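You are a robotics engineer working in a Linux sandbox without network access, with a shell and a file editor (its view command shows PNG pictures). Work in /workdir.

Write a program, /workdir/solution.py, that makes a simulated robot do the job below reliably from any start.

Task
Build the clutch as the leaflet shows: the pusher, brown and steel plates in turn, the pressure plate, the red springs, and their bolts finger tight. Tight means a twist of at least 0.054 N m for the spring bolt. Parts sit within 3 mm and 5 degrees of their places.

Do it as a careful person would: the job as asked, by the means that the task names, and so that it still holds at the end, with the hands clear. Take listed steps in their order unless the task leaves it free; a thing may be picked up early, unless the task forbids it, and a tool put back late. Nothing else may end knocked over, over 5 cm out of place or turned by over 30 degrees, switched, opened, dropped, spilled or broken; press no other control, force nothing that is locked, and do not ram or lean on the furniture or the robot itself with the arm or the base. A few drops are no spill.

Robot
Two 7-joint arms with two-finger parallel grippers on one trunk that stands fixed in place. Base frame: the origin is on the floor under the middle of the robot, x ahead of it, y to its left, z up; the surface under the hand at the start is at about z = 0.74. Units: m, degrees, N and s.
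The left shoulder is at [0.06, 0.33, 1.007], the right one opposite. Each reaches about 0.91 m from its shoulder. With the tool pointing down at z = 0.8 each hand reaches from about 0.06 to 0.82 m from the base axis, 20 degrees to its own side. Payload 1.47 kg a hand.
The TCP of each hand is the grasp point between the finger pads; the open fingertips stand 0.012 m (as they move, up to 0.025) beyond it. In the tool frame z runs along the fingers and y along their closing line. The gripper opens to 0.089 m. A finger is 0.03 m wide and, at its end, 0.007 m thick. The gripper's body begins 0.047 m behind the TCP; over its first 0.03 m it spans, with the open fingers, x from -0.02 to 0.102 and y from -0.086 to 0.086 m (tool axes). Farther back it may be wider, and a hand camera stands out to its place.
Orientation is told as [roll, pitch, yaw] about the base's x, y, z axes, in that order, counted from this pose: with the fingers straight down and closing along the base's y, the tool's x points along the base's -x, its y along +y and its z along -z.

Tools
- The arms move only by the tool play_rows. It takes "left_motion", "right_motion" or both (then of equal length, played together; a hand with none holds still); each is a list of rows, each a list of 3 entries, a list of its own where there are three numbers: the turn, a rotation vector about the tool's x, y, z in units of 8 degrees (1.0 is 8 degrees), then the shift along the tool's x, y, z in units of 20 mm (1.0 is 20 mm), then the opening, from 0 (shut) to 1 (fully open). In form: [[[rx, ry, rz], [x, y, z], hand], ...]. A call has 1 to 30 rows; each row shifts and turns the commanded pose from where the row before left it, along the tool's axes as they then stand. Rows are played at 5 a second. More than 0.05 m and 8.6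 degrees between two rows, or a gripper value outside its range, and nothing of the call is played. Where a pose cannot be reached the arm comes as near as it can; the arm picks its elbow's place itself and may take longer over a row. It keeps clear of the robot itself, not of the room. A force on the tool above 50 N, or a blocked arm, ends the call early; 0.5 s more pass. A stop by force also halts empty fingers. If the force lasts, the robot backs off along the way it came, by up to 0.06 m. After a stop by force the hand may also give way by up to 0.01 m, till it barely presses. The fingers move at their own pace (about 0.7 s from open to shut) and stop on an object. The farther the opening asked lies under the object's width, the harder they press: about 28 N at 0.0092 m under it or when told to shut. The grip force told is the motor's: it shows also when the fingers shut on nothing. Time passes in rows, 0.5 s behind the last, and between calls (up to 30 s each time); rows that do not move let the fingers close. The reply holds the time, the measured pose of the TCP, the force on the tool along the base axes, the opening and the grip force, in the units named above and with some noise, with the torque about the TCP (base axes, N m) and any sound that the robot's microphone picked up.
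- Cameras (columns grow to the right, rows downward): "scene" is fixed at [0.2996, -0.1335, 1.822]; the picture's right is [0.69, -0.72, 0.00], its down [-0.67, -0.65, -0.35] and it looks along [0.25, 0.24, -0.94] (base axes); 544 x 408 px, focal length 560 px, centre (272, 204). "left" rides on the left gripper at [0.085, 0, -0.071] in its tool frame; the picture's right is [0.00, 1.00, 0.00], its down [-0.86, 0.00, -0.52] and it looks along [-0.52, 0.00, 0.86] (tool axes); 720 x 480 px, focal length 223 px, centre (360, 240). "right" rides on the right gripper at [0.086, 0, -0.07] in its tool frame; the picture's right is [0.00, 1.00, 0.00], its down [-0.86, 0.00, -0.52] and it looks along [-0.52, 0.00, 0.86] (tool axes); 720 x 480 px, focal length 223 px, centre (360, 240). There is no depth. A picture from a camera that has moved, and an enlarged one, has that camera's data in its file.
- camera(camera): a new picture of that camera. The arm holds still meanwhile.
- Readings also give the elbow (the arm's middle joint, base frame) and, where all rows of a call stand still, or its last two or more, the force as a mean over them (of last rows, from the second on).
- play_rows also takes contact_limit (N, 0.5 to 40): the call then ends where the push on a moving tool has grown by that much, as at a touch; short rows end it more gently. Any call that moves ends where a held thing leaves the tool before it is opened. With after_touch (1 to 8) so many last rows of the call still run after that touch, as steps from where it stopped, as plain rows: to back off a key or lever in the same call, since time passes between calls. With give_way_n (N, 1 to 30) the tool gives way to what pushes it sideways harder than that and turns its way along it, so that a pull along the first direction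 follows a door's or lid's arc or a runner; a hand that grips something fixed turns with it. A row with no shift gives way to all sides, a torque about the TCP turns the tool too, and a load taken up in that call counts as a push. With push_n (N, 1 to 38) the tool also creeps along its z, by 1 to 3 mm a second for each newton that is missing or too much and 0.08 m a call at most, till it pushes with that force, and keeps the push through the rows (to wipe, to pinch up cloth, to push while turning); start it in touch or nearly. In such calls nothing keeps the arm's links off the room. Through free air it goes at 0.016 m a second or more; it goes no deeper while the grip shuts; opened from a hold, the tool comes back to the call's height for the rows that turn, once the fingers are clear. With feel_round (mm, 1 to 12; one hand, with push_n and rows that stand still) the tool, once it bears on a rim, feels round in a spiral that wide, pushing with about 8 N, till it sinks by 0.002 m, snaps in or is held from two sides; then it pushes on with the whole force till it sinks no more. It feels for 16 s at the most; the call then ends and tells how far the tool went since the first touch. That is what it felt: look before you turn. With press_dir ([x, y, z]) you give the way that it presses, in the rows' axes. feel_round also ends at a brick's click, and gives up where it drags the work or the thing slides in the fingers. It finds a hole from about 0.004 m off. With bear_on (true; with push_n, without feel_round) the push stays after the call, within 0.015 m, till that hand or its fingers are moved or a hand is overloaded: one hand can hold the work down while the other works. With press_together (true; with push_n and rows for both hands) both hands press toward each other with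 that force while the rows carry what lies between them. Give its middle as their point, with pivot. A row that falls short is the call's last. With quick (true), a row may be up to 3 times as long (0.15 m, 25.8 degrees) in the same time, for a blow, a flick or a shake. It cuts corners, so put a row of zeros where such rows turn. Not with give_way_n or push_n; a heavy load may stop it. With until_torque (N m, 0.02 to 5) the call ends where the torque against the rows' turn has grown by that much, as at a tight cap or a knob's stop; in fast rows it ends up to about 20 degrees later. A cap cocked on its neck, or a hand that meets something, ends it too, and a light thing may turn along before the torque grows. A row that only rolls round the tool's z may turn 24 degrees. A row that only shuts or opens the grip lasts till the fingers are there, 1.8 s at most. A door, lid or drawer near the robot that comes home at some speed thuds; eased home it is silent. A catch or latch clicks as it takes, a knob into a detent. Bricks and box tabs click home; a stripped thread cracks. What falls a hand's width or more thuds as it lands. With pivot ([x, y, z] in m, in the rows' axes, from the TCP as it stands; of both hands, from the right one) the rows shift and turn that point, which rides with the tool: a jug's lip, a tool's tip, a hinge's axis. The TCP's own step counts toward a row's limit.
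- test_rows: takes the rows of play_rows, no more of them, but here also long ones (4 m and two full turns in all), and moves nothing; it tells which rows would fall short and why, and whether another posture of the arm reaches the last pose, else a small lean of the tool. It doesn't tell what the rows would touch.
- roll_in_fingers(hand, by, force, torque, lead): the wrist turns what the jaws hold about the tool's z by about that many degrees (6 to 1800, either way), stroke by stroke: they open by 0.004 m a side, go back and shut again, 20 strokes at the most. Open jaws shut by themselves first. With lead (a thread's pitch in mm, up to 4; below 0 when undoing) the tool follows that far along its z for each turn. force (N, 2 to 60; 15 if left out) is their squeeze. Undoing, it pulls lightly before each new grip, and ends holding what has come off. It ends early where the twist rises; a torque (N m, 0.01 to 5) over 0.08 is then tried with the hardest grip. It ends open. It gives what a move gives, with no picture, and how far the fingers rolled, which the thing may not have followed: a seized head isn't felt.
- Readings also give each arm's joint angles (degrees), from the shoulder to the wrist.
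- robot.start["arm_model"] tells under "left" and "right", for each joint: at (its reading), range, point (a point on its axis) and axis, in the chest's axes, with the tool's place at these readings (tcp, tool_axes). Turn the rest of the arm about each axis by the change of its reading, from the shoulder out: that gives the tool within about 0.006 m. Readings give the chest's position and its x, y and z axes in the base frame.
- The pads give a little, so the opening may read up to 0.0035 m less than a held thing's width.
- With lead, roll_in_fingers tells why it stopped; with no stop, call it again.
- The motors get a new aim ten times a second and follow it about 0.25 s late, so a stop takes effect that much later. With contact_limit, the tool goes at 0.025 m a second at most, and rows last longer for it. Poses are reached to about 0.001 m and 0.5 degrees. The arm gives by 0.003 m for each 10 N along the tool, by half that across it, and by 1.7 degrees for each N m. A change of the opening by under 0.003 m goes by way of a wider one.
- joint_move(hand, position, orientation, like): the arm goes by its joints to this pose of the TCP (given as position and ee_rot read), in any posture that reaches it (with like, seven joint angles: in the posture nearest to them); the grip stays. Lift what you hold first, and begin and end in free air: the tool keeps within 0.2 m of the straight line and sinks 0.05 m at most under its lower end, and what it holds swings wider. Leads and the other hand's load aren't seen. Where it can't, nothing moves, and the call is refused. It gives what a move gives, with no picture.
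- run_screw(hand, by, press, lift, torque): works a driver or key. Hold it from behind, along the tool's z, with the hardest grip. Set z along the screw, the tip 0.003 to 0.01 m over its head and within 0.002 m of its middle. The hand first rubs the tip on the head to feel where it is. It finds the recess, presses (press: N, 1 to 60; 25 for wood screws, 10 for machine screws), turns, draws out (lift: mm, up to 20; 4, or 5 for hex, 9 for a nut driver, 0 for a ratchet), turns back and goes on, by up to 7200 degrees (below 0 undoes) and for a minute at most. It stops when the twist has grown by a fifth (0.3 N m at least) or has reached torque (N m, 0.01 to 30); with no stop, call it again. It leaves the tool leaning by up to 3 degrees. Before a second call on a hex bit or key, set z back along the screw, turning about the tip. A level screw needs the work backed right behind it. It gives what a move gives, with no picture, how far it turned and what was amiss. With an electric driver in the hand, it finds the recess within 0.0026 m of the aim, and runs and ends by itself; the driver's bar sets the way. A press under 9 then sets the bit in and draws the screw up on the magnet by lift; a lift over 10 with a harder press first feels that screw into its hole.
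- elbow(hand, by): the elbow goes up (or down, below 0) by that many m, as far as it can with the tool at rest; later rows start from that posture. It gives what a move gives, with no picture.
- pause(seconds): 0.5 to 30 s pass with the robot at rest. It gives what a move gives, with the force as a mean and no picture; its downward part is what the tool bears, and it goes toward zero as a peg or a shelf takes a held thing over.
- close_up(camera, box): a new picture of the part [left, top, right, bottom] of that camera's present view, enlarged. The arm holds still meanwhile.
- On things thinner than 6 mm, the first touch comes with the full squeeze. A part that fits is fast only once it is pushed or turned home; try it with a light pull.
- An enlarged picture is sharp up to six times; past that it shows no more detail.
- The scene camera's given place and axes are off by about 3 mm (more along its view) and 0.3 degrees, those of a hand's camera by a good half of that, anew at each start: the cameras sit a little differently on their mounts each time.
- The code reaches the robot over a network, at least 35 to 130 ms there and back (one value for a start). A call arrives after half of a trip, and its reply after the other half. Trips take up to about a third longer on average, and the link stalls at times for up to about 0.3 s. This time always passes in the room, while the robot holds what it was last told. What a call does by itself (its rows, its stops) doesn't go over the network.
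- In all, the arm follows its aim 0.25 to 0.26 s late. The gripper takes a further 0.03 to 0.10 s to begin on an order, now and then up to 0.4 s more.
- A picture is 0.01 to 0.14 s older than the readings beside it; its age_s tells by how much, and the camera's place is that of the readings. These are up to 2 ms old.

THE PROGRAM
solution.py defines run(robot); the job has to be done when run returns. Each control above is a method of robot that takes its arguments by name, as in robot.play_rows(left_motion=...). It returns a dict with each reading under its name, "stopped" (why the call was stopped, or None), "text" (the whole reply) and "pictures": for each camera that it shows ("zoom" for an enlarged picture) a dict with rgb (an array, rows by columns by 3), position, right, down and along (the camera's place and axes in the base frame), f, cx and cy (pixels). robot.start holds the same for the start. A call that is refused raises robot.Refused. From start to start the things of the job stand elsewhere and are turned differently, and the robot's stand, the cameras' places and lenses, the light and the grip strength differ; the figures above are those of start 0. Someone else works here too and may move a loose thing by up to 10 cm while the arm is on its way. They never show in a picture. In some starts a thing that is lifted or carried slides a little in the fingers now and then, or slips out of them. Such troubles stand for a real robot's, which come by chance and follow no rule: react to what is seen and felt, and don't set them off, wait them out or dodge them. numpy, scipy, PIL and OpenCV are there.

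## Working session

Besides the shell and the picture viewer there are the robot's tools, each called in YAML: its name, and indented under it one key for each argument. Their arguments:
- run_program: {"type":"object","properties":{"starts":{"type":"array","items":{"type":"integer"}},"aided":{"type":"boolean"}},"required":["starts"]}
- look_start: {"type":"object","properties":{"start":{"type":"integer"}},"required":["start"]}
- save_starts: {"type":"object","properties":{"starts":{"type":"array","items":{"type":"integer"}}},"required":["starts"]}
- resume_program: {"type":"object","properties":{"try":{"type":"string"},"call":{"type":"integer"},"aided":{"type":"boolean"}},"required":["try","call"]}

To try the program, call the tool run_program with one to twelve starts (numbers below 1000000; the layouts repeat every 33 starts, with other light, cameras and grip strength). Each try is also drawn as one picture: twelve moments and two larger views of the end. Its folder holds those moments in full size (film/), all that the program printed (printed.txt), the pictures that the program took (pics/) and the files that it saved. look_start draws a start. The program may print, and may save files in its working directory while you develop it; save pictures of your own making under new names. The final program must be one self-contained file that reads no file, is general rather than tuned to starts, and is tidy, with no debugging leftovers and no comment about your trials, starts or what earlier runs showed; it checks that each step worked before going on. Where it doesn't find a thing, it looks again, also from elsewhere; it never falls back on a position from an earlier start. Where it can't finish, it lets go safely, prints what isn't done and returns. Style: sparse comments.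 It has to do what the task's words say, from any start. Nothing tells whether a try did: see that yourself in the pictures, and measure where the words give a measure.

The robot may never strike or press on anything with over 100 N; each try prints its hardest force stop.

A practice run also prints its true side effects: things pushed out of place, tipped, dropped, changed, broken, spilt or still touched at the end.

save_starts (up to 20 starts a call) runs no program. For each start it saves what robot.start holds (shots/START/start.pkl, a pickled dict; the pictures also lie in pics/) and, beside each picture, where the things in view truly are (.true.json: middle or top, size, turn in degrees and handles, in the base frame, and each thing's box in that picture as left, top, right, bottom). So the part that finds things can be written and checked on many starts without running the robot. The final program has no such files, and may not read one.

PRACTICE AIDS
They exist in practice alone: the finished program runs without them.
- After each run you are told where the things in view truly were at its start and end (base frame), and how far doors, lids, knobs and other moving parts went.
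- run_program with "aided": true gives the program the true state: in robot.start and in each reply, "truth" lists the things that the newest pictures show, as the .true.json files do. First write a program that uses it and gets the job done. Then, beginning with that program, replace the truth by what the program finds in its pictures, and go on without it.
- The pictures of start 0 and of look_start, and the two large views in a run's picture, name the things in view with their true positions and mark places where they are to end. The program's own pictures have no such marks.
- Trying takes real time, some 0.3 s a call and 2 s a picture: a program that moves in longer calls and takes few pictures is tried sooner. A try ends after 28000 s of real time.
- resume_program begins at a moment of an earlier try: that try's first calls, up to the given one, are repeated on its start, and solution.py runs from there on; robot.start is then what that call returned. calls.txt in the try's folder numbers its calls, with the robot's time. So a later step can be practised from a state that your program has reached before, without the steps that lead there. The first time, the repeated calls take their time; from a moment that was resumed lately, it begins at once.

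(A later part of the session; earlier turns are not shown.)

```bash
cd /workdir; cat src/h_job.py
```

```text
# ---------------------------------------------------------------- the job

class Clutch:
    """The steps of the leaflet. After a mishap, a step is told how many parts of its kind are `left`."""

    def __init__(self, robot):
        self.shop = Workshop(robot)

    def seat(self, height, post=None):
        return self.shop.basket.at(np.array([*(POSTS[post] if post is not None else (0, 0)), height]) * MM)

    def seating(self, arm, load, place):
        """The effort and the easiest tool pose that has a load upright at a place, clear of the posts and in line with them."""
        shape, held, basket = load.shape, load.pose, self.shop.basket
        yaws = basket.yaw + np.arange(0, 360, 90)
        if shape.period:
            turned = [bearing(pointing_down(yaw + 45 * (shape is COVER)) @ held.R[:, 0]) for yaw in yaws]
            yaws = [yaw + wrap(basket.yaw - yaw, shape.period) for yaw in turned]
        else:
            yaws = yaws + 12 if shape is PUSHER else range(0, 360, 15)
        tools = [flat(*place, yaw) @ held.inverse() for yaw in yaws] if can_place(load) else []
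        return min(((arm.effort(tool), tool) for tool in tools), key=lambda option: option[0], default=(np.inf, None))

    def placing(self, place, arm, load):
        """The effort to bring a load to a place, passing it from hand to hand if need be."""
        shape, effort = load.shape, self.seating(arm, load, place)[0]
        if effort < np.inf or shape.period:
            return effort
        _, width, _, depth = shape.grips[0]
        square = load_of(shape, (end_face(shape, flat(0, 0, 0), 1) @ end_grasp(depth)).inverse(), width * MM, 1)
        if load.end < 0 or shape is SPRING:
            return 3 + self.seating(arm.other, square, place)[0]
        return 6 + self.seating(arm, square, place)[0]

    def plate_tool(self, arm, height):
        effort, tool = self.seating(arm, arm.load, self.seat(height))
        if effort == np.inf:
            raise Trouble(f"the {arm.load.shape.name} has turned in the fingers")
        return tool

    def check_plate(self, arm):
        view = arm.look((arm.pose @ arm.load.pose).p, 0.075)
        self.shop.measure_load(arm, [view])
        return view

    def insert_plate(self, shape, left):
        shop = self.shop
        arm = shop.fetch(shape, partial(self.placing, self.seat(POST_TOP)), left)
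        self.check_plate(arm)
        for _ in range(3):
            arm.travel(self.plate_tool(arm, POST_TOP + 45))
            view = self.check_plate(arm)
            shop.confirm_basket([view, arm.look(self.seat(40), 0.11)])
            hover = self.plate_tool(arm, POST_TOP + 10)
            fingertips = hover.at([(x, 0, TIP) for x in (-15 * MM, 15 * MM)])[:, 2].min()
            low = hover.shifted(Z * (self.seat(90 if shape is COVER else WALL_TOP + 1)[2] - fingertips))
            arm.settle(hover, 0.6 * MM)
            if arm.slide(low, -Z, 6 * MM) < 3 * MM:
                arm.settle(Pose(np.r_[low.p[:2], arm.pose.p[2]], low.R), tries=4)
                arm.release(4 * MM)
                arm.withdraw(Z, 0.035)
                return arm
            arm.withdraw(Z, hover.p[2] - arm.pose.p[2])
        raise Trouble(f"the {shape.name} does not go into the basket")

    def plate_is_seated(self, arm, shape):
        view = self.shop.view_basket(arm)
        seat = Pose(self.seat(self.shop.stack), self.shop.basket.R)
        plate = fit([view], shape, seat, (1.5, 1, 0.5), (1, 1, 3, 1, 1, 2))
        brown = view.share("brown", seat.at(circle(49.5, 3, 90)[:, 0] * MM))
        return (support([view], shape, plate) > (0.29 if shape is STEEL else 0.36)
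                and abs(plate.p[2] - seat.p[2]) < 3 * MM and plate.tilt < 2.5 and (brown > 0.3) == (shape is BROWN))

    def bring_watcher(self, arm, place):
        """Has the idle hand look at a place from the side; returns all who look."""
        watcher = arm.other
        for lean, rise, off in ((lean, rise, off) for lean, rise in ((70, 0.05), (55, 0.11)) for off in (0, 25, -25, 50, -50)):
            yaw = watcher.side * 90 + off
            R = pointing_down(yaw) @ turn(Y, lean)
            tool = Pose(place + 0.21 * heading(yaw) + rise * Z - R @ watcher.camera.p, R)
            if watcher.effort(tool) < np.inf and watcher.would_reach(tool):
                watcher.travel(tool)
                return [arm, watcher]
        return [arm]

    def lower_part(self, arm, R, post, enough, aim):
        """Lowers the load to the height `aim`, feeling for the way if need be; tells whether it got below `enough`."""
        above, low = (Pose(self.seat(height, post) - R @ arm.load.pose.p, R) for height in (POST_TOP + 3, aim))
        slack = (enough - aim) * MM
        arm.settle(above, 0.3 * MM)
        if arm.slide(low, -Z, 4 * MM) > slack and post is not None:
            arm.play([flat(0, 0, 0)] * 3, push_n=8, feel_round=2.5, press_dir=(-R[2]).tolist())
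            arm.slide(Pose(np.r_[arm.pose.p[:2], low.p[2]], R), -Z, 4 * MM)
        if arm.pose.p[2] - low.p[2] < slack and np.linalg.norm((arm.pose.p - low.p)[:2]) < 3 * MM:
            return True
        arm.withdraw(Z, above.p[2] - arm.pose.p[2] + 0.005)
        return False

    def insert_part(self, shape, left, post, enough, aim):
        """Fetches a small part, lowers it onto a post or into the shaft and lets it go."""
        shop, place, lookers = self.shop, self.seat(POST_TOP + 55, post), []
        arm = shop.fetch(shape, partial(self.placing, place), left)
        for _ in range(7):
            load = arm.load
            effort, hover = self.seating(arm, load, place)
            if effort == np.inf:
                arm, lookers = shop.hand_over(arm), []
                continue
            arm.move(*([hover] if lookers else arm.way_to(hover)))
            lookers = lookers or self.bring_watcher(arm, place)
            shop.measure_load(arm, [looker.look(place + 0.008 * Z, 0.03) for looker in lookers])
            shop.confirm_basket([looker.look(self.seat(40), 0.11) for looker in lookers])
            if can_place(load) and self.lower_part(arm, swing((hover @ load.pose).axis, Z) @ hover.R, post, enough, aim):
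                arm.release(1.6 * MM if shape is PUSHER else 6 * MM)
                if shape is PUSHER:
                    # Open fingers would wedge between the posts.
                    arm.grip(9 * MM)
                    if arm.width > 12 * MM:
                        arm.load = load
                        arm.grip(0)
                arm.withdraw(Z, 0.035 if shape is PUSHER else 0.02)
                if not arm.load:
                    return arm
        raise Trouble(f"the {shape.name} does not go into its place")

    def pusher_is_seated(self, arm):
        view = self.shop.view_basket(arm)
        seat = flat(*self.seat(PUSHER_SEAT))
        pusher = fit([view], PUSHER, seat, (1, 0.5), (0.5, 0.5, 2, 0.01, 0.01, 0.01))
        return (support([view], PUSHER, pusher) > max(0.3, support([view], BORE, self.shop.basket) + 0.15)
                and np.linalg.norm(pusher.p - seat.p) < 4 * MM)

    def spring_shows(self, arm, post):
        """Whether the top of a spring shows round a post, with no bolt over it."""
        view = self.shop.view_basket(arm)
        return view.share("red", self.seat(SPRING_SEAT + 26, post) + circle(7.1, 0, 36)[:, 0] * MM) > 0.4

    def bolt_height(self, arm, post, R):
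        """How far the bolt in a post stands over its seat, in mm."""
        arm.opening = 11.2 * MM + 2 * FINGER_GAP
        arm.travel(Pose(self.seat(POST_TOP + 40, post) + TIP * Z, R))
        view, found = arm.look(self.seat(POST_TOP + 6, post), 0.025), []
        for height in np.arange(0, 12, 2):
            bolt = fit([view], BOLT, flat(*self.seat(BOLT_SEAT + height, post)), (1.2, 0.7, 0.4), (0.15, 0.15, 2, 0.5, 0.5, 0.01))
            found.append((support([view], BOLT, bolt), (bolt.p[2] - self.seat(BOLT_SEAT)[2]) / MM))
        agreement, height = max(found)
        if agreement < 0.25:
            raise Trouble("the bolt cannot be made out")
        return height

    def tighten(self, post):
        """Runs a bolt in with the fingers until it is down and has twice refused to turn."""
        arm = self.shop.nearest_arm(self.seat(POST_TOP, post))
        arm.other.park()
        R, stops = arm.facing(self.seat(POST_TOP, post)), 0
        for _ in range(9):
            height = self.bolt_height(arm, post, R)
            if stops >= 2 and height < 2:
                return
            tool = Pose(self.seat(BOLT_SEAT + height + 17, post) + TIP * Z, R)
            arm.settle(tool.shifted(10 * MM * Z), 0.8 * MM)
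            arm.slide(tool, -Z)
            arm.settle(Pose(np.r_[tool.p[:2], arm.pose.p[2]], R))
            reply = arm.call("roll_in_fingers", hand=arm.name, by=1800, lead=1.0, torque=0.12, force=15)
            stops = stops + 1 if reply["stopped"] and "twist" in reply["stopped"] else 0
            arm.opening = arm.width
            arm.withdraw(Z, 0.012)
        raise Trouble("the bolt does not get tight")

    @property
    def near_arm(self):
        return self.shop.nearest_arm(self.seat(0))

    def prepare(self, _):
        for arm in self.shop.arms:
            self.shop.calibrate(arm)
        self.shop.survey()
        self.shop.view_basket(self.near_arm)

    def pusher(self, left):
        if not (left and self.pusher_is_seated(self.near_arm)):
            if not self.pusher_is_seated(self.insert_part(PUSHER, left, None, SHAFT_TOP + 4, SHAFT_TOP + 1)):
                raise Trouble("the pusher does not sit in the shaft")

    def plate(self, shape, left):
        if not (left and self.plate_is_seated(self.near_arm, shape)):
            if not self.plate_is_seated(self.insert_plate(shape, left), shape):
                raise Trouble(f"the {shape.name} does not lie flat in the basket")
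        self.shop.stack += {BROWN: 3, STEEL: 1.5, COVER: 0}[shape]
        self.shop.covered = shape is COVER

    def spring(self, post, left):
        if not (left and self.spring_shows(self.near_arm, post)):
            if not self.spring_shows(self.insert_part(SPRING, left, post, POST_TOP - 5, POST_TOP - 11), post):
                raise Trouble("the spring does not stand on its post")
        self.shop.sprung.append(post)

    def bolt(self, post, left):
        if self.spring_shows(self.near_arm, post):
            if self.spring_shows(self.insert_part(BOLT, left, post, POST_TOP - 4.5, POST_TOP - 7.5), post):
                raise Trouble("the bolt does not stand in its post")
        self.tighten(post)
        self.shop.bolted.append(post)

    def steps(self):
        """The kind of part and the action of each step."""
        return ([("survey", self.prepare), (PUSHER.name, self.pusher)]
                + [(shape.name, partial(self.plate, shape)) for shape in [BROWN, STEEL] * 3 + [BROWN, COVER]]
                + [(SPRING.name, partial(self.spring, post)) for post in range(4)]
                + [(BOLT.name, partial(self.bolt, post)) for post in (0, 2, 1, 3)])

    def attempt(self, name, step, left):
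        """Does a step, looking over the table afresh after each mishap."""
        for tried in range(8):
            try:
                if tried or self.shop.table is None:
                    self.shop.survey()
                step(left if tried else 0)
                return True
            except Trouble as trouble:
                print(f"Trouble with the {name}: {trouble}")
                self.shop.clear_hands()
        return False


def run(robot):
    clutch = Clutch(robot)
    steps = clutch.steps()
    while steps and clutch.attempt(*steps[0], sum(name == steps[0][0] for name, _ in steps)):
        steps.pop(0)
    clutch.shop.clear_hands()
    print("Not done: " + ", ".join(name for name, _ in steps) if steps else "The clutch is built.")
```

```bash
cd /workdir; cat src/a_base.py src/b_shapes.py
```

```text
"""Builds the clutch: pusher, brown and steel plates in turn, pressure plate, springs, bolts."""
from dataclasses import dataclass, replace
from functools import partial
from itertools import combinations, product

import cv2
import numpy as np
from scipy.spatial.transform import Rotation

MM = 1e-3
X, Y, Z = np.eye(3)
TABLE = 0.74
TOOL_DOWN = np.diag([-1.0, 1.0, -1.0])
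FULLY_OPEN = 0.089
TIP, OPEN_TIP = 25.2 * MM, 12.3 * MM


class Trouble(Exception):
    """A step did not work out."""


# ---------------------------------------------------------------- geometry

def unit(v):
    return v / (np.linalg.norm(v, axis=-1, keepdims=True) + 1e-12)


def wrap(angle, period=360.0):
    return (angle + period / 2) % period - period / 2


def bearing(v):
    return np.degrees(np.arctan2(v[1], v[0]))


def heading(angle):
    a = np.radians(angle)
    return np.stack([np.cos(a), np.sin(a), 0 * a], -1)


def between(a, b):
    return np.degrees(np.arccos(np.clip(unit(a) @ unit(b), -1, 1)))


def spin(rotvec):
    return cv2.Rodrigues(np.asarray(rotvec, float))[0]


def turn(axis, angle):
    return spin(unit(axis) * np.radians(angle))


def rotvec_of(R):
    return Rotation.from_matrix(R).as_rotvec()


def swing(a, b):
    """The shortest rotation that takes direction a to direction b."""
    axis = np.cross(a, b)
    if np.linalg.norm(axis) < 1e-9:
        axis = np.cross(a, X if abs(a[0]) < 0.9 else Y)
    return turn(axis, between(a, b))


def axes_from(y, z):
    z = unit(z)
    y = unit(y - z * (y @ z))
    return np.stack([np.cross(y, z), y, z], 1)


@dataclass(eq=False)
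class Pose:
    p: np.ndarray
    R: np.ndarray

    def __matmul__(self, other):
        return Pose(self.p + self.R @ other.p, self.R @ other.R)

    def inverse(self):
        return Pose(-self.R.T @ self.p, self.R.T)

    def at(self, points):
        return self.p + np.asarray(points) @ self.R.T

    def local(self, points):
        return (np.asarray(points) - self.p) @ self.R

    def shifted(self, by):
        return Pose(self.p + by, self.R)

    def backed(self, by):
        return self.shifted(-by * self.axis)

    def flipped(self, about):
        return Pose(self.at(2 * about), self.R @ turn(X, 180))

    def rolled(self, angle):
        return Pose(self.p, self.R @ turn(Z, angle))

    @property
    def axis(self):
        return self.R[:, 2]

    @property
    def yaw(self):
        return bearing(self.R[:, 0])

    @property
    def tilt(self):
        return between(self.axis, Z)


def flat(x, y, z, yaw=0.0):
    return Pose(np.array([x, y, z], float), turn(Z, yaw))


def pointing_down(yaw):
    return turn(Z, yaw) @ TOOL_DOWN



# ---------------------------------------------------------------- shapes
# An edge point is [place, tangent, side from which it shows]; drawings are in mm.

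def circle(radius, z, count=32, centre=(0, 0), wall=0, face=0):
    out = heading((np.arange(count) + 0.5) * 360 / count)
    return np.stack([radius * out + [*centre, z], np.cross(Z, out), wall * out + face * Z], 1)


def line(a, b, count=3, side=(0, 0, 0)):
    a, b = np.array(a, float), np.array(b, float)
    return np.array([[a + (b - a) * (i + 0.5) / count, unit(b - a), side] for i in range(count)])


def rectangle(x0, x1, y0, y1, z):
    corners = [(x0, y0, z), (x1, y0, z), (x1, y1, z), (x0, y1, z)]
    return np.concatenate([line(a, b, int(np.linalg.norm(np.subtract(a, b)) / 6) + 1)
                           for a, b in zip(corners, corners[1:] + corners[:1])])


def around(count, *edges, first=0):
    one = np.concatenate(edges)
    return np.concatenate([one @ turn(Z, first + i * 360 / count).T for i in range(count)])


def sector(edges, start, end):
    return edges[(bearing(edges[:, 0].T) - start) % 360 < end - start]


class Shape:
    """Sharp edges, round sides (r, z0, z1) and the cylinders (x, y, r, z0, z1) that hide them.

    A plate's outline repeats after `period` degrees. Each of the `grips` is an end (1 is the top), the width there,
    and from where to where the pads may bear, counted from that end; the first one of an end is its best.
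    """

    def __init__(self, name, edges, rounds=(), solids=(), period=None, grips=()):
        self.edges = np.concatenate(edges) * np.array([MM, 1, 1])[:, None]
        self.rounds = np.array(rounds, float).reshape(-1, 3) * MM
        self.solids = np.array([(0, 0, *r) for r in rounds] + list(solids), float).reshape(-1, 5) * MM
        self.name, self.period, self.grips = name, period, grips
        self.length = self.edges[:, 0, 2].max()
        self.middle = Z * (self.edges[:, 0, 2].min() + self.length) / 2
        self.radius = np.linalg.norm(self.edges[:, 0] - self.middle, axis=1).max()

    def outline(self, eye):
        """Edge points and tangents that show from a place given in the shape's frame."""
        facing = np.einsum("ij,ij->i", self.edges[:, 2], eye - self.edges[:, 0]) >= 0
        points, tangents = [self.edges[facing, 0]], [self.edges[facing, 1]]
        off = np.hypot(eye[0], eye[1])
        for r, z0, z1 in self.rounds[self.rounds[:, 0] < off]:
            sides = r * heading(bearing(eye) + np.array([-1, 1]) * np.degrees(np.arccos(r / off)))
            count = int((z1 - z0) * off / np.linalg.norm(eye) / (1.4 * MM))
            heights = z0 + (z1 - z0) * (np.arange(count) + 0.5) / max(count, 1)
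            points.append((sides[:, None] + heights[:, None] * Z).reshape(-1, 3))
            tangents.append(np.tile(Z, (2 * count, 1)))
        points, tangents = np.concatenate(points), np.concatenate(tangents)
        shown = ~self.hides(points, eye)
        return points[shown], tangents[shown]

    def hides(self, points, eye, skin=0.15 * MM):
        x, y, r, z0, z1 = self.solids.T[:, :, None]
        px, py, pz = points[:, 0] - x, points[:, 1] - y, points[:, 2]
        dx, dy, dz = (eye - points).T + 1e-9
        a, b = dx * dx + dy * dy, px * dx + py * dy
        root = np.sqrt(np.maximum(b * b - a * (px * px + py * py - (r - skin) ** 2), 0))
        low, high = (z0 + skin - pz) / dz, (z1 - skin - pz) / dz
        enter = np.maximum((-b - root) / a, np.minimum(low, high)).clip(0)
        return (enter < np.minimum((-b + root) / a, np.maximum(low, high))).any(0)


FIRST_PLATE, PUSHER_SEAT, SPRING_SEAT, BOLT_SEAT = 43.5, 45.5, 70, 82
SHAFT_TOP, HUB_TOP, WALL_TOP, POST_TOP = 57, 66, 70, 96
POSTS = [tuple(25.46 * heading(45 + 90 * k)[:2]) for k in range(4)]
POST_SOLIDS = [(*p, 5, 42, POST_TOP - 0.6) for p in POSTS]


def post_tops(bolted=()):
    return Shape("posts", [circle(9.5, POST_TOP + 1.6, 32, p) if k in bolted else circle(3, POST_TOP - 0.6, 20, p)
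                           for k, p in enumerate(POSTS)], solids=POST_SOLIDS)


HUB = Shape("hub", [circle(3, POST_TOP - 0.6, 20, p) for p in POSTS]
            + [circle(35.85, HUB_TOP, 48), circle(40, HUB_TOP, 48), circle(7.5, SHAFT_TOP, 16)], solids=POST_SOLIDS)
BORE = Shape("bore", [circle(3.7, SHAFT_TOP - 1, 20)])
WALL_EDGES = around(8, sector(circle(61, WALL_TOP - 1, 80), 9, 36))
WALL = Shape("wall", [WALL_EDGES])
BASKET = Shape("basket", [rectangle(-82, 82, -72, 72, 11), WALL_EDGES], solids=[(0, 0, 68, 11, 36), (0, 0, 60, 36, 68)])

BROWN = Shape("brown plate",
              [circle(44.5, 3, 64),
               around(8, sector(circle(54.5, 3, 80), 9, 36), line((60.1, -5, 3), (60.1, 5, 3)),
                      line((55, 6.35, 3), (59.5, 6.35, 3), 2), line((55, -6.35, 3), (59.5, -6.35, 3), 2))],
              period=45)
STEEL = Shape("steel plate",
              [circle(54.4, 1.5, 72),
               around(12, sector(circle(44.6, 1.5, 96), 8, 22), line((42.1, -3.5, 1.5), (42.1, 3.5, 1.5)),
                      line((42.4, 4.5, 1.5), (44.2, 4.5, 1.5), 1), line((42.4, -4.5, 1.5), (44.2, -4.5, 1.5), 1))],
              period=30)
COVER = Shape("pressure plate",
              [circle(54.5, 0, 48), circle(54.5, 4, 48), circle(47.5, 10, 40), circle(10.8, 22.7, 16)]
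              + [circle(5.8, z, 14, p) for p in POSTS for z in (0, 10)],
              [(10.8, 10, 22.7)], [(0, 0, 54.5, 0, 4), (0, 0, 47.5, 4, 10)], period=90, grips=[(1, 22, 1, 8.7)])
RIMS = [Shape("rim", [circle(54.5, z, 64)]) for z in (23, 10)]

BOLT = Shape("bolt", [circle(2.5, 0.2, 12), circle(9.5, 14, 36), circle(9.5, 15.6, 36), circle(5.2, 23.2, 20)],
             [(2.9, 0.5, 14), (9.5, 14, 15.6), (5.3, 15.6, 23.2)],
             grips=[(1, 11.2, 0, 6.7), (-1, 5.8, 0, 11.5), (1, 19, 7.5, 13)])
PUSHER = Shape("pusher", [circle(3.1, 0.2, 14), circle(8.5, 12, 36), circle(8.5, 20, 36), circle(7.5, 21, 32)],
               [(3.5, 0.6, 12), (8.5, 12, 20)], grips=[(1, 17, 0.5, 6.2), (-1, 7, 0, 10), (1, 17, 1, 11)])
SPRING = Shape("spring", [circle(8.5, 0, 36), circle(8.5, 26, 36), circle(5.75, 0, 24, face=-1), circle(5.75, 26, 24, face=1)],
               [(8.5, 0, 26)], grips=[(1, 17, 0, 11.5), (-1, 17, 0, 11.5)])

# Blocks are (x0, x1, y0, y1, top) and pegs (x, y, radius, top).
TRAY_BLOCKS = [(-138, 138, -138, 138, 8)] + [(-133, 133, y - 4, y + 4, 20) for y in (-100, -40, 40, 100)]
RACK_BLOCKS = [(-50, 50, -83, 83, 8), (18, 50, -83, 83, 25), (-50, -30, -14, 14, 25)]
RACK_PEGS = [(-10, y, 4.5, 16) for y in (-63, -21, 21, 63)]
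LEAFLET_BLOCKS = [(x, 250, -212, 212, 1.8 * (x + 1)) for x in range(0, 150)]
BASE_BLOCKS = [(-82, 82, -72, 72, 12)]
BASKET_PEGS = ([(0, 0, 68, 36), (0, 0, 8.5, HUB_TOP + 1)] + [(*p, 5, POST_TOP) for p in POSTS]
               + [(*r * heading(a)[:2], 2.2, top) for r, top in ((38, HUB_TOP), (58.8, WALL_TOP)) for a in range(0, 360, 3)])
COVER_PEGS = [(0, 0, 52, 12), (0, 0, 11, 23)]
RING_PEGS = [(*51 * heading(a)[:2], 10, 3) for a in range(0, 360, 10)]
LEAFLET = Shape("leaflet", [line((1, -200, 1), (1, 200, 1), 200)])
TRAY = Shape("tray", [rectangle(*block) for block in TRAY_BLOCKS])
RACK = Shape("rack", [rectangle(*block) for block in RACK_BLOCKS] + [circle(r, z, 8, (x, y)) for x, y, r, z in RACK_PEGS]
             + [circle(3.1, 25, 8, (34, y)) for y in (-62, -21, 21, 62)] + [circle(4, 25, 8, (-40, 0))])

HAND_BOXES = np.array([[[-20, -58, -60], [20, 58, -43]], [[-35, -52, -100], [35, 52, -47]], [[-52, -30, -110], [0, 30, -60]],
                       [[65, -18, -105], [112, 18, -60]], [[-48, -48, -260], [48, 48, -100]]]) * MM


def finger_boxes(opening):
    """Lower and upper corners, in the tool frame, of the boxes that make up both fingers."""
    boxes = np.array([[[-15, 0, -40], [15, 7, 0]], [[-8, 0, -40], [8, 13.3, -8]], [[-15, 0, -60], [15, 19, -40]]]) * MM
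    tip = (np.sqrt(55 ** 2 - (opening / MM / 2 - 9) ** 2) - 29.7) * MM
    boxes = boxes + [0, opening / 2, tip]
    return np.concatenate([boxes, np.sort(boxes * [1, -1, 1], 1)])


def hand_points(*openings):
    """Points over the surface of the hand, with its fingers at each of these openings."""
    clouds = []
    for boxes, spacing in [(finger_boxes(opening), 4 * MM) for opening in openings] + [(HAND_BOXES, 16 * MM)]:
        for low, high in boxes:
            ticks = [np.linspace(a, b, int((b - a) / spacing) + 2) for a, b in zip(low, high)]
            points = np.stack(np.meshgrid(*ticks), -1).reshape(-1, 3)
            clouds.append(points[((points == low) | (points == high)).any(1)])
    return np.concatenate(clouds)
```

```bash
cd /workdir; cat src/c_vision.py
```

```text
# ---------------------------------------------------------------- pictures

def eye_of(picture):
    u, _, vt = np.linalg.svd(np.stack([picture[k] for k in ("right", "down", "along")], 1))
    return Pose(np.array(picture["position"], float), u @ vt)


def sample(image, pixels, border=cv2.BORDER_REPLICATE):
    return cv2.remap(image, pixels.astype(np.float32), None, cv2.INTER_LINEAR, borderMode=border)


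def disc(radius):
    return cv2.getStructuringElement(cv2.MORPH_ELLIPSE, (2 * int(radius) + 1,) * 2)


def chroma(image):
    logs = np.log(image + 8)
    return logs[..., ::2] - logs[..., 1:2]


def commonest_hue(images):
    hues = np.concatenate([chroma(image[::5, ::5]).reshape(-1, 2) for image in images])
    counts, reds, blues = np.histogram2d(*hues.T, bins=200, range=[[-1, 1]] * 2)
    i, j = np.unravel_index(cv2.GaussianBlur(counts, (0, 0), 1.5).argmax(), counts.shape)
    return np.array([reds[i], blues[j]], np.float32) + 0.005


def tint(image, table_hue, colour):
    """How surely each pixel has a colour, from 0 to 1, judged against the table's own."""
    red, blue = np.moveaxis(chroma(image) - table_hue, -1, 0)
    cold = blue - red
    margin = {"red": red - 0.55, "brown": np.minimum(red - 0.15, 0.6 - red), "cold": cold - 0.17,
              "metal": np.minimum(cold - 0.17, 0.8 - cv2.dilate(cold, disc(4)))}[colour]
    return np.clip(margin / 0.1 + 0.5, 0, 1)


class View:
    """A picture from the first of the hands (pose, opening) whose fingers may stand in it."""

    def __init__(self, picture, camera, hands, table_hue):
        self.image = cv2.GaussianBlur(np.asarray(picture["rgb"], np.float32), (0, 0), 1.0)
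        self.f, self.centre = picture["f"], np.array([picture["cx"], picture["cy"]]) - 0.5
        self.hands, self.table_hue = hands, table_hue
        self.tool = hands[0][0]
        self.eye = self.tool @ camera

    def project(self, points):
        q = self.eye.local(points)
        return self.centre + self.f * q[..., :2] / np.maximum(q[..., 2:], 1e-3)

    def covers(self, points, margin=3):
        uv = self.project(points)
        return ((uv > margin) & (uv < np.array(self.image.shape[1::-1]) - margin - 1)).all(-1)

    def outline(self, shape, pose):
        points, tangents = shape.outline(pose.local(self.eye.p))
        points, tangents = pose.at(points), tangents @ pose.R.T
        shown = self.covers(points)
        for tool, opening in self.hands:
            start = tool.local(points)
            boxes = finger_boxes(opening) + np.array([-1, 1])[:, None] * 0.8 * MM
            t = (boxes[:, :, None] - start) / (tool.local(self.eye.p) - start + 1e-9)
            shown &= ~(t.min(1).max(-1).clip(0) < t.max(1).min(-1).clip(None, 1)).any(0)
        return points[shown], tangents[shown]

    def patch(self, plane, half, step):
        """The picture as it falls on a plane's x and y, and where it is valid."""
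        ticks = np.arange(-round(half / step), round(half / step) + 1) * step
        points = plane.at(np.stack([*np.meshgrid(ticks, ticks), np.zeros((len(ticks),) * 2)], -1))
        shrink = step * self.f / np.linalg.norm(plane.p - self.eye.p)
        image = cv2.GaussianBlur(self.image, (0, 0), 0.4 * shrink) if shrink > 2 else self.image
        return sample(image, self.project(points)), self.covers(points)

    def share(self, colour, points):
        """The share of these points that shows a colour."""
        return float(tint(sample(self.image, self.project(points)[None]), self.table_hue, colour).mean())

    def cast(self, points, plane):
        """Where points appear on a plane, in its x and y."""
        eye, q = plane.local(self.eye.p), plane.local(points)
        return (eye + (q - eye) * eye[2] / (eye[2] - q[..., 2:]))[..., :2]

    def find_edges(self, points, tangents, reach):
        """For each point the pixel of the best edge across it, the normal, and its strength from 0 to 1."""
        uv = self.project(points)
        along = unit(self.project(points + 1e-4 * tangents) - uv)
        normal = along[:, ::-1] * [-1, 1]
        reach = max(1.5, reach * self.f / self.eye.local(points.mean(0))[2])
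        steps = np.arange(-np.ceil(reach) - 1, np.ceil(reach) + 1.1, 0.5)
        path = uv[:, None] + normal[:, None] * steps[:, None]
        rows = [sample(self.image, path + k * along[:, None]) for k in (-1.5, 0, 1.5)]
        profile = sum(rows) / 3
        across = np.linalg.norm(profile[:, 2:] - profile[:, :-2], axis=2)
        lengthwise = np.linalg.norm(rows[2] - rows[0], axis=2)[:, 1:-1] / 3
        steps = steps[1:-1]
        peak = np.zeros_like(across, bool)
        peak[:, 1:-1] = (across[:, 1:-1] >= across[:, :-2]) & (across[:, 1:-1] >= across[:, 2:])
        merit = peak * np.sqrt(np.maximum(across - lengthwise, 0))
        best = (merit * np.exp(-0.7 * (steps / reach) ** 2)).argmax(1).clip(1, len(steps) - 2)
        index = np.arange(len(points))
        a, b, c = (across[index, best + k] for k in (-1, 0, 1))
        shift = steps[best] + 0.25 * np.clip((a - c) / (a - 2 * b + c - 1e-9), -1, 1)
        return uv + normal * shift[:, None], normal, np.clip(merit[index, best] ** 2 / 7, 0, 1)


def nudged(pose, step, about):
    R = spin(step[3:])
    return Pose(about + step[:3] + R @ (pose.p - about), R @ pose.R)


def fit(views, shape, pose, reaches=(2, 1, 0.6, 0.4), spread=(5, 5, 5, 20, 20, 20), camera=None):
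    """Pulls a shape onto the edges in the views.

    reaches are mm; spread tells how far the pose may be off, in mm and degrees along its own axes.
    Given the camera's seat on the tool, that is fitted too and returned beside the pose.
    """
    units = np.array([MM] * 3 + [np.radians(1)] * 3)
    frame = np.kron(np.eye(2), pose.R.T) / (np.array(spread) * units)[:, None]
    prior = np.zeros((12, 12))
    prior[:6, :6] = frame.T @ frame
    prior[6:, 6:] = np.diag((np.array([2, 2, 3.5, 0.25, 0.25, 0.25]) * units) ** -2.0)
    size = 6 if camera is None else 12
    moved = np.zeros(12)
    for reach in np.repeat(reaches, 2) * MM:
        about = pose.at(shape.middle)
        rows, misses, weights = [], [], []
        for view in views:
            points, tangents = view.outline(shape, pose)
            if len(points) < 5:
                continue
            found, normal, strength = view.find_edges(points, tangents, reach)
            q = view.eye.local(points)
            depth = q[:, 2:]
            push = np.hstack([normal, -(normal * q[:, :2]).sum(1, keepdims=True) / depth])
            world = push @ view.eye.R.T
            rows.append(np.hstack([world, np.cross(points - about, world), -push, -np.cross(q, push)]))
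            misses.append(((found - view.project(points)) * normal).sum(1) * depth[:, 0] / view.f)
            weights.append(strength)
        if not rows:
            break
        rows, misses, weights = np.vstack(rows)[:, :size], np.concatenate(misses), np.concatenate(weights)
        step = np.zeros(size)
        for scale in np.array([0.7, 0.5, 0.35, 0.35]) * reach:
            w = weights / (1 + ((misses - rows @ step) / scale) ** 2) / (0.5 * MM) ** 2
            step = np.linalg.solve((rows.T * w) @ rows + prior[:size, :size],
                                   rows.T @ (w * misses) - (prior @ moved)[:size])
        moved[:size] += step
        pose = nudged(pose, step[:6], about)
        if camera is not None:
            camera = camera @ Pose(step[6:9], spin(step[9:]))
            for view in views:
                view.eye = view.tool @ camera
    return pose if camera is None else (pose, camera)


def support(views, shape, pose, within=0.35 * MM):
    """The share of a shape's edge points that lie on edges in the views."""
    votes = []
    for view in views:
        points, tangents = view.outline(shape, pose)
        if len(points) >= 5:
            found, _, strength = view.find_edges(points, tangents, within)
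            pixels = max(0.8, within * view.f / view.eye.local(pose.p)[2])
            votes.append(strength * np.exp(-(np.linalg.norm(found - view.project(points), axis=1) / pixels) ** 2))
    return float(np.concatenate(votes).mean()) if votes else 0.0


def edge_field(image):
    """Edge directions as doubled angles, weak and strong edges counting nearly alike."""
    image = np.atleast_3d(image).astype(np.float32)
    gx, gy = (np.atleast_3d(cv2.Sobel(image, cv2.CV_32F, *d)) / 8 for d in ((1, 0), (0, 1)))
    field = np.dstack([(gx * gx - gy * gy).sum(2), 2 * (gx * gy).sum(2)])
    power = np.linalg.norm(field, axis=2, keepdims=True) + 1e-6
    return cv2.GaussianBlur(field / power / (1 + 9 / np.sqrt(power)), (0, 0), 0.8)


def correlate(field, spots, along, step):
    """How well edge points with these tangents meet the field, summed, for each shift."""
    cells = np.round(spots / step).astype(int)
    half = np.abs(cells).max()
    kernel = np.zeros((2 * half + 1, 2 * half + 1, 2), np.float32)
    np.add.at(kernel, (cells[:, 1] + half, cells[:, 0] + half),
              np.stack([along[:, 1] ** 2 - along[:, 0] ** 2, -2 * along[:, 0] * along[:, 1]], 1))
    return cv2.matchTemplate(cv2.copyMakeBorder(field, *[half] * 4, cv2.BORDER_CONSTANT), kernel, cv2.TM_CCORR)


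def match(field, view, shape, pose, plane, step):
    """How well a shape's outline meets the field for each shift along the plane."""
    points, tangents = shape.outline(pose.local(view.eye.p))
    points = pose.at(points)
    spots = view.cast(points, plane)
    along = unit(view.cast(points + 1e-4 * tangents @ pose.R.T, plane) - spots)
    return correlate(field, spots, along, step) / len(points)


def directions(count):
    k = np.arange(count) + 0.5
    z = 1 - 2 * k / count
    return heading(k * 137.508) * np.sqrt(1 - z * z)[:, None] + z[:, None] * Z


def scan(views, shape, turns, centre, span, step, by_colour=True):
    """For each turn, the score and pose of the best place for a shape's middle within span (mm) of centre."""
    colour = by_colour and {SPRING: "red", BROWN: "brown"}.get(shape)
    counts = np.round(np.array(span) * MM / (1.6 * step))
    places = centre + 1.6 * step * np.stack(np.meshgrid(*[np.arange(-n, n + 1) for n in counts]), -1).reshape(-1, 3)
    looks = []
    for view in views:
        plane = Pose(centre, swing(Z, unit(view.eye.p - centre)))
        spots = view.cast(places, plane)
        image, valid = view.patch(plane, np.abs(spots).max() + 1.1 * shape.radius + 2 * step, step)
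        if colour:
            image = 150 * cv2.morphologyEx(tint(image, view.table_hue, colour), cv2.MORPH_CLOSE, disc(2.2 * MM / step))
        cells = np.round(spots / step).astype(int) + len(image) // 2
        looks.append((view, plane, edge_field(image) * valid[..., None], cells[:, 1] * len(image) + cells[:, 0]))
    for R in turns:
        pose = Pose(centre - R @ shape.middle, R)
        scores = sum(match(field, view, shape, pose, plane, step).ravel()[cells] for view, plane, field, cells in looks)
        yield scores.max(), pose.shifted(places[scores.argmax()] - centre)


def distinct(scored, count):
    """The best few poses that are not alike."""
    best = []
    for _, pose in sorted(scored, key=lambda option: -option[0]):
        if len(best) < count and all(between(pose.axis, other.axis) > 22 or np.linalg.norm(pose.p - other.p) > 0.025
                                     for other in best):
            best.append(pose)
    return best


def search(views, shape, turns, centre, span, step=0.7 * MM, by_colour=True):
    return distinct(scan(views, shape, turns, centre, span, step, by_colour), 1)[0]


def part_turns(shape):
    return [swing(Z, axis) for axis in directions(260) if shape is not SPRING or axis[2] > 0]


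def plate_turns(shape, normals):
    """Turns that lay a plate across these normals, the pressure plate either way up."""
    return [swing(Z, side * normal) for normal in normals for side in ((1, -1) if shape is COVER else (1,))]


def refine(views, shape, pose, tilt=20):
    """A shape with the fitted pose and support that a rough pose leads to."""
    if shape.period:
        turns = [pose.rolled(yaw).R for yaw in range(0, shape.period, 3)]
        pose = search(views, shape, turns, pose.at(shape.middle), (2, 2, 4), 1.0 * MM, by_colour=False)
        leans = np.radians([(0, 0, 0), (4, 0, 0), (-4, 0, 0), (0, 4, 0), (0, -4, 0)])
        pose = max((fit(views, shape, Pose(pose.p, pose.R @ spin(lean)), (2.5, 1.5, 1, 0.5), (3, 3, 5, 4, 4, 3))
                    for lean in leans), key=partial(support, views, shape))
    else:
        pose = fit(views, shape, pose, (2, 1.2, 0.8, 0.5, 0.3), (5, 5, 5, tilt, tilt, 1))
    return support(views, shape, pose), shape, pose


def best_of(found):
    return max(found, key=lambda option: option[0], default=(0, None, None))


def recognise_part(views, shapes, centre):
    """The small part that best explains the views: its support, shape and pose."""
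    found, span = [], (10, 10, 14)
    for shape in shapes:
        guesses = distinct(scan(views, shape, part_turns(shape), centre, span, 0.7 * MM), 3)
        found += [refine(views, shape, pose) for pose in guesses]
        for R in (np.eye(3), turn(X, 180)):
            agreement, _, pose = refine(views, shape, search(views, shape, [R], centre, span), tilt=0.01)
            found.append((agreement + 0.04, shape, pose))
    return best_of(found)


def recognise_plate(views, shape, centre, normal):
    """A plate's support, shape and pose."""
    leans = [axis for axis in directions(1000) if axis @ normal > 0.88]
    guesses = [pose for normals in ([normal], leans)
               for pose in distinct(scan(views, shape, plate_turns(shape, normals), centre, (10, 10, 16), 1.2 * MM), 2)]
    return best_of([refine(views, shape, pose) for pose in guesses])


def recognise_fallen(views, shape, basket, stack):
    """The support, shape and pose of a part that lies on the basket or leans on it."""
    def astray(pose):
        if shape.period:
            return np.linalg.norm(basket.local(pose.p) / MM - (stack - 7) * Z) > 11
        return np.linalg.norm(basket.local(pose.at(shape.middle))[:2] / MM - POSTS, axis=1).min() > 8

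    scored = []
    if shape.period:
        for radius, levels in ((0, (75, 100)), (30, (75, 100)), (60, (45, 70)), (90, (25, 50))):
            for out in heading(np.linspace(0, 360, radius // 5 + 1, endpoint=False)):
                turns = plate_turns(shape, [axis for axis in directions(700) if axis[2] > 0.9 - radius / 150
                                            and abs(np.cross(axis, out)[2]) < 0.4 and axis @ out > radius / 90 - 0.6])
                for level in levels:
                    scored += scan(views, shape, turns, basket.p + (radius * out + level * Z) * MM, (17, 17, 13), 1.8 * MM)
    else:
        for x, y in product(range(-45, 46, 30), repeat=2):
            scored += scan(views, shape, part_turns(shape), basket.at(np.array([x, y, stack + 13]) * MM), (16, 16, 14), 0.8 * MM)
    found = [refine(views, shape, pose) for pose in distinct([option for option in scored if astray(option[1])], 14)]
    return best_of([option for option in found if astray(option[2])])


def follow_plate(views, shape, tool, expected):
    """The support and pose of a held plate, which may have turned, slid or drooped."""
    fitted = partial(fit, views, shape, reaches=(3, 2, 1.2, 0.7, 0.4), spread=(3, 3, 3, 4, 4, 4))
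    backing = partial(support, views, shape)
    pose = fitted(expected)
    if backing(pose) < 0.5:
        slips = [(0, (0, 0, yaw)) for yaw in (-7, 7)]
        slips += [(slid, (droop, pitch, 0)) for slid, droop, pitch in product((0, 6), range(-24, 25, 8), (-8, 0, 8))]
        pads = tool.at((TIP - 6 * MM) * Z)
        other = max((fitted(nudged(expected, np.r_[-slid * MM * Z, tool.R @ np.radians(by)], pads)) for slid, by in slips),
                    key=backing)
        pose = other if backing(other) > backing(pose) + 0.05 else pose
    pose = max((pose.rolled(yaw) for yaw in np.arange(0, shape.period, 1.5)), key=partial(backing, within=0.7 * MM))
    pose = fitted(pose, reaches=(1.2, 0.7, 0.4))
    return backing(pose), pose


def follow_part(views, shape, tool, expected):
    """The support and pose of a held small part, which may have slid or pivoted between the pads."""
    turns = [turn(tool.R[:, 1], pitch) @ expected.R for pitch in range(-30, 31, 5)]
    guesses = [(0, expected), (0.05, search(views, shape, turns, expected.at(shape.middle), (8, 8, 8)))]
    poses = [(doubt, fit(views, shape, guess, (2, 1.2, 0.7, 0.4), (3, 0.7, 3, 0.2, 5, 0.01))) for doubt, guess in guesses]
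    return max(((support(views, shape, pose) - doubt, pose) for doubt, pose in poses), key=lambda option: option[0])
```

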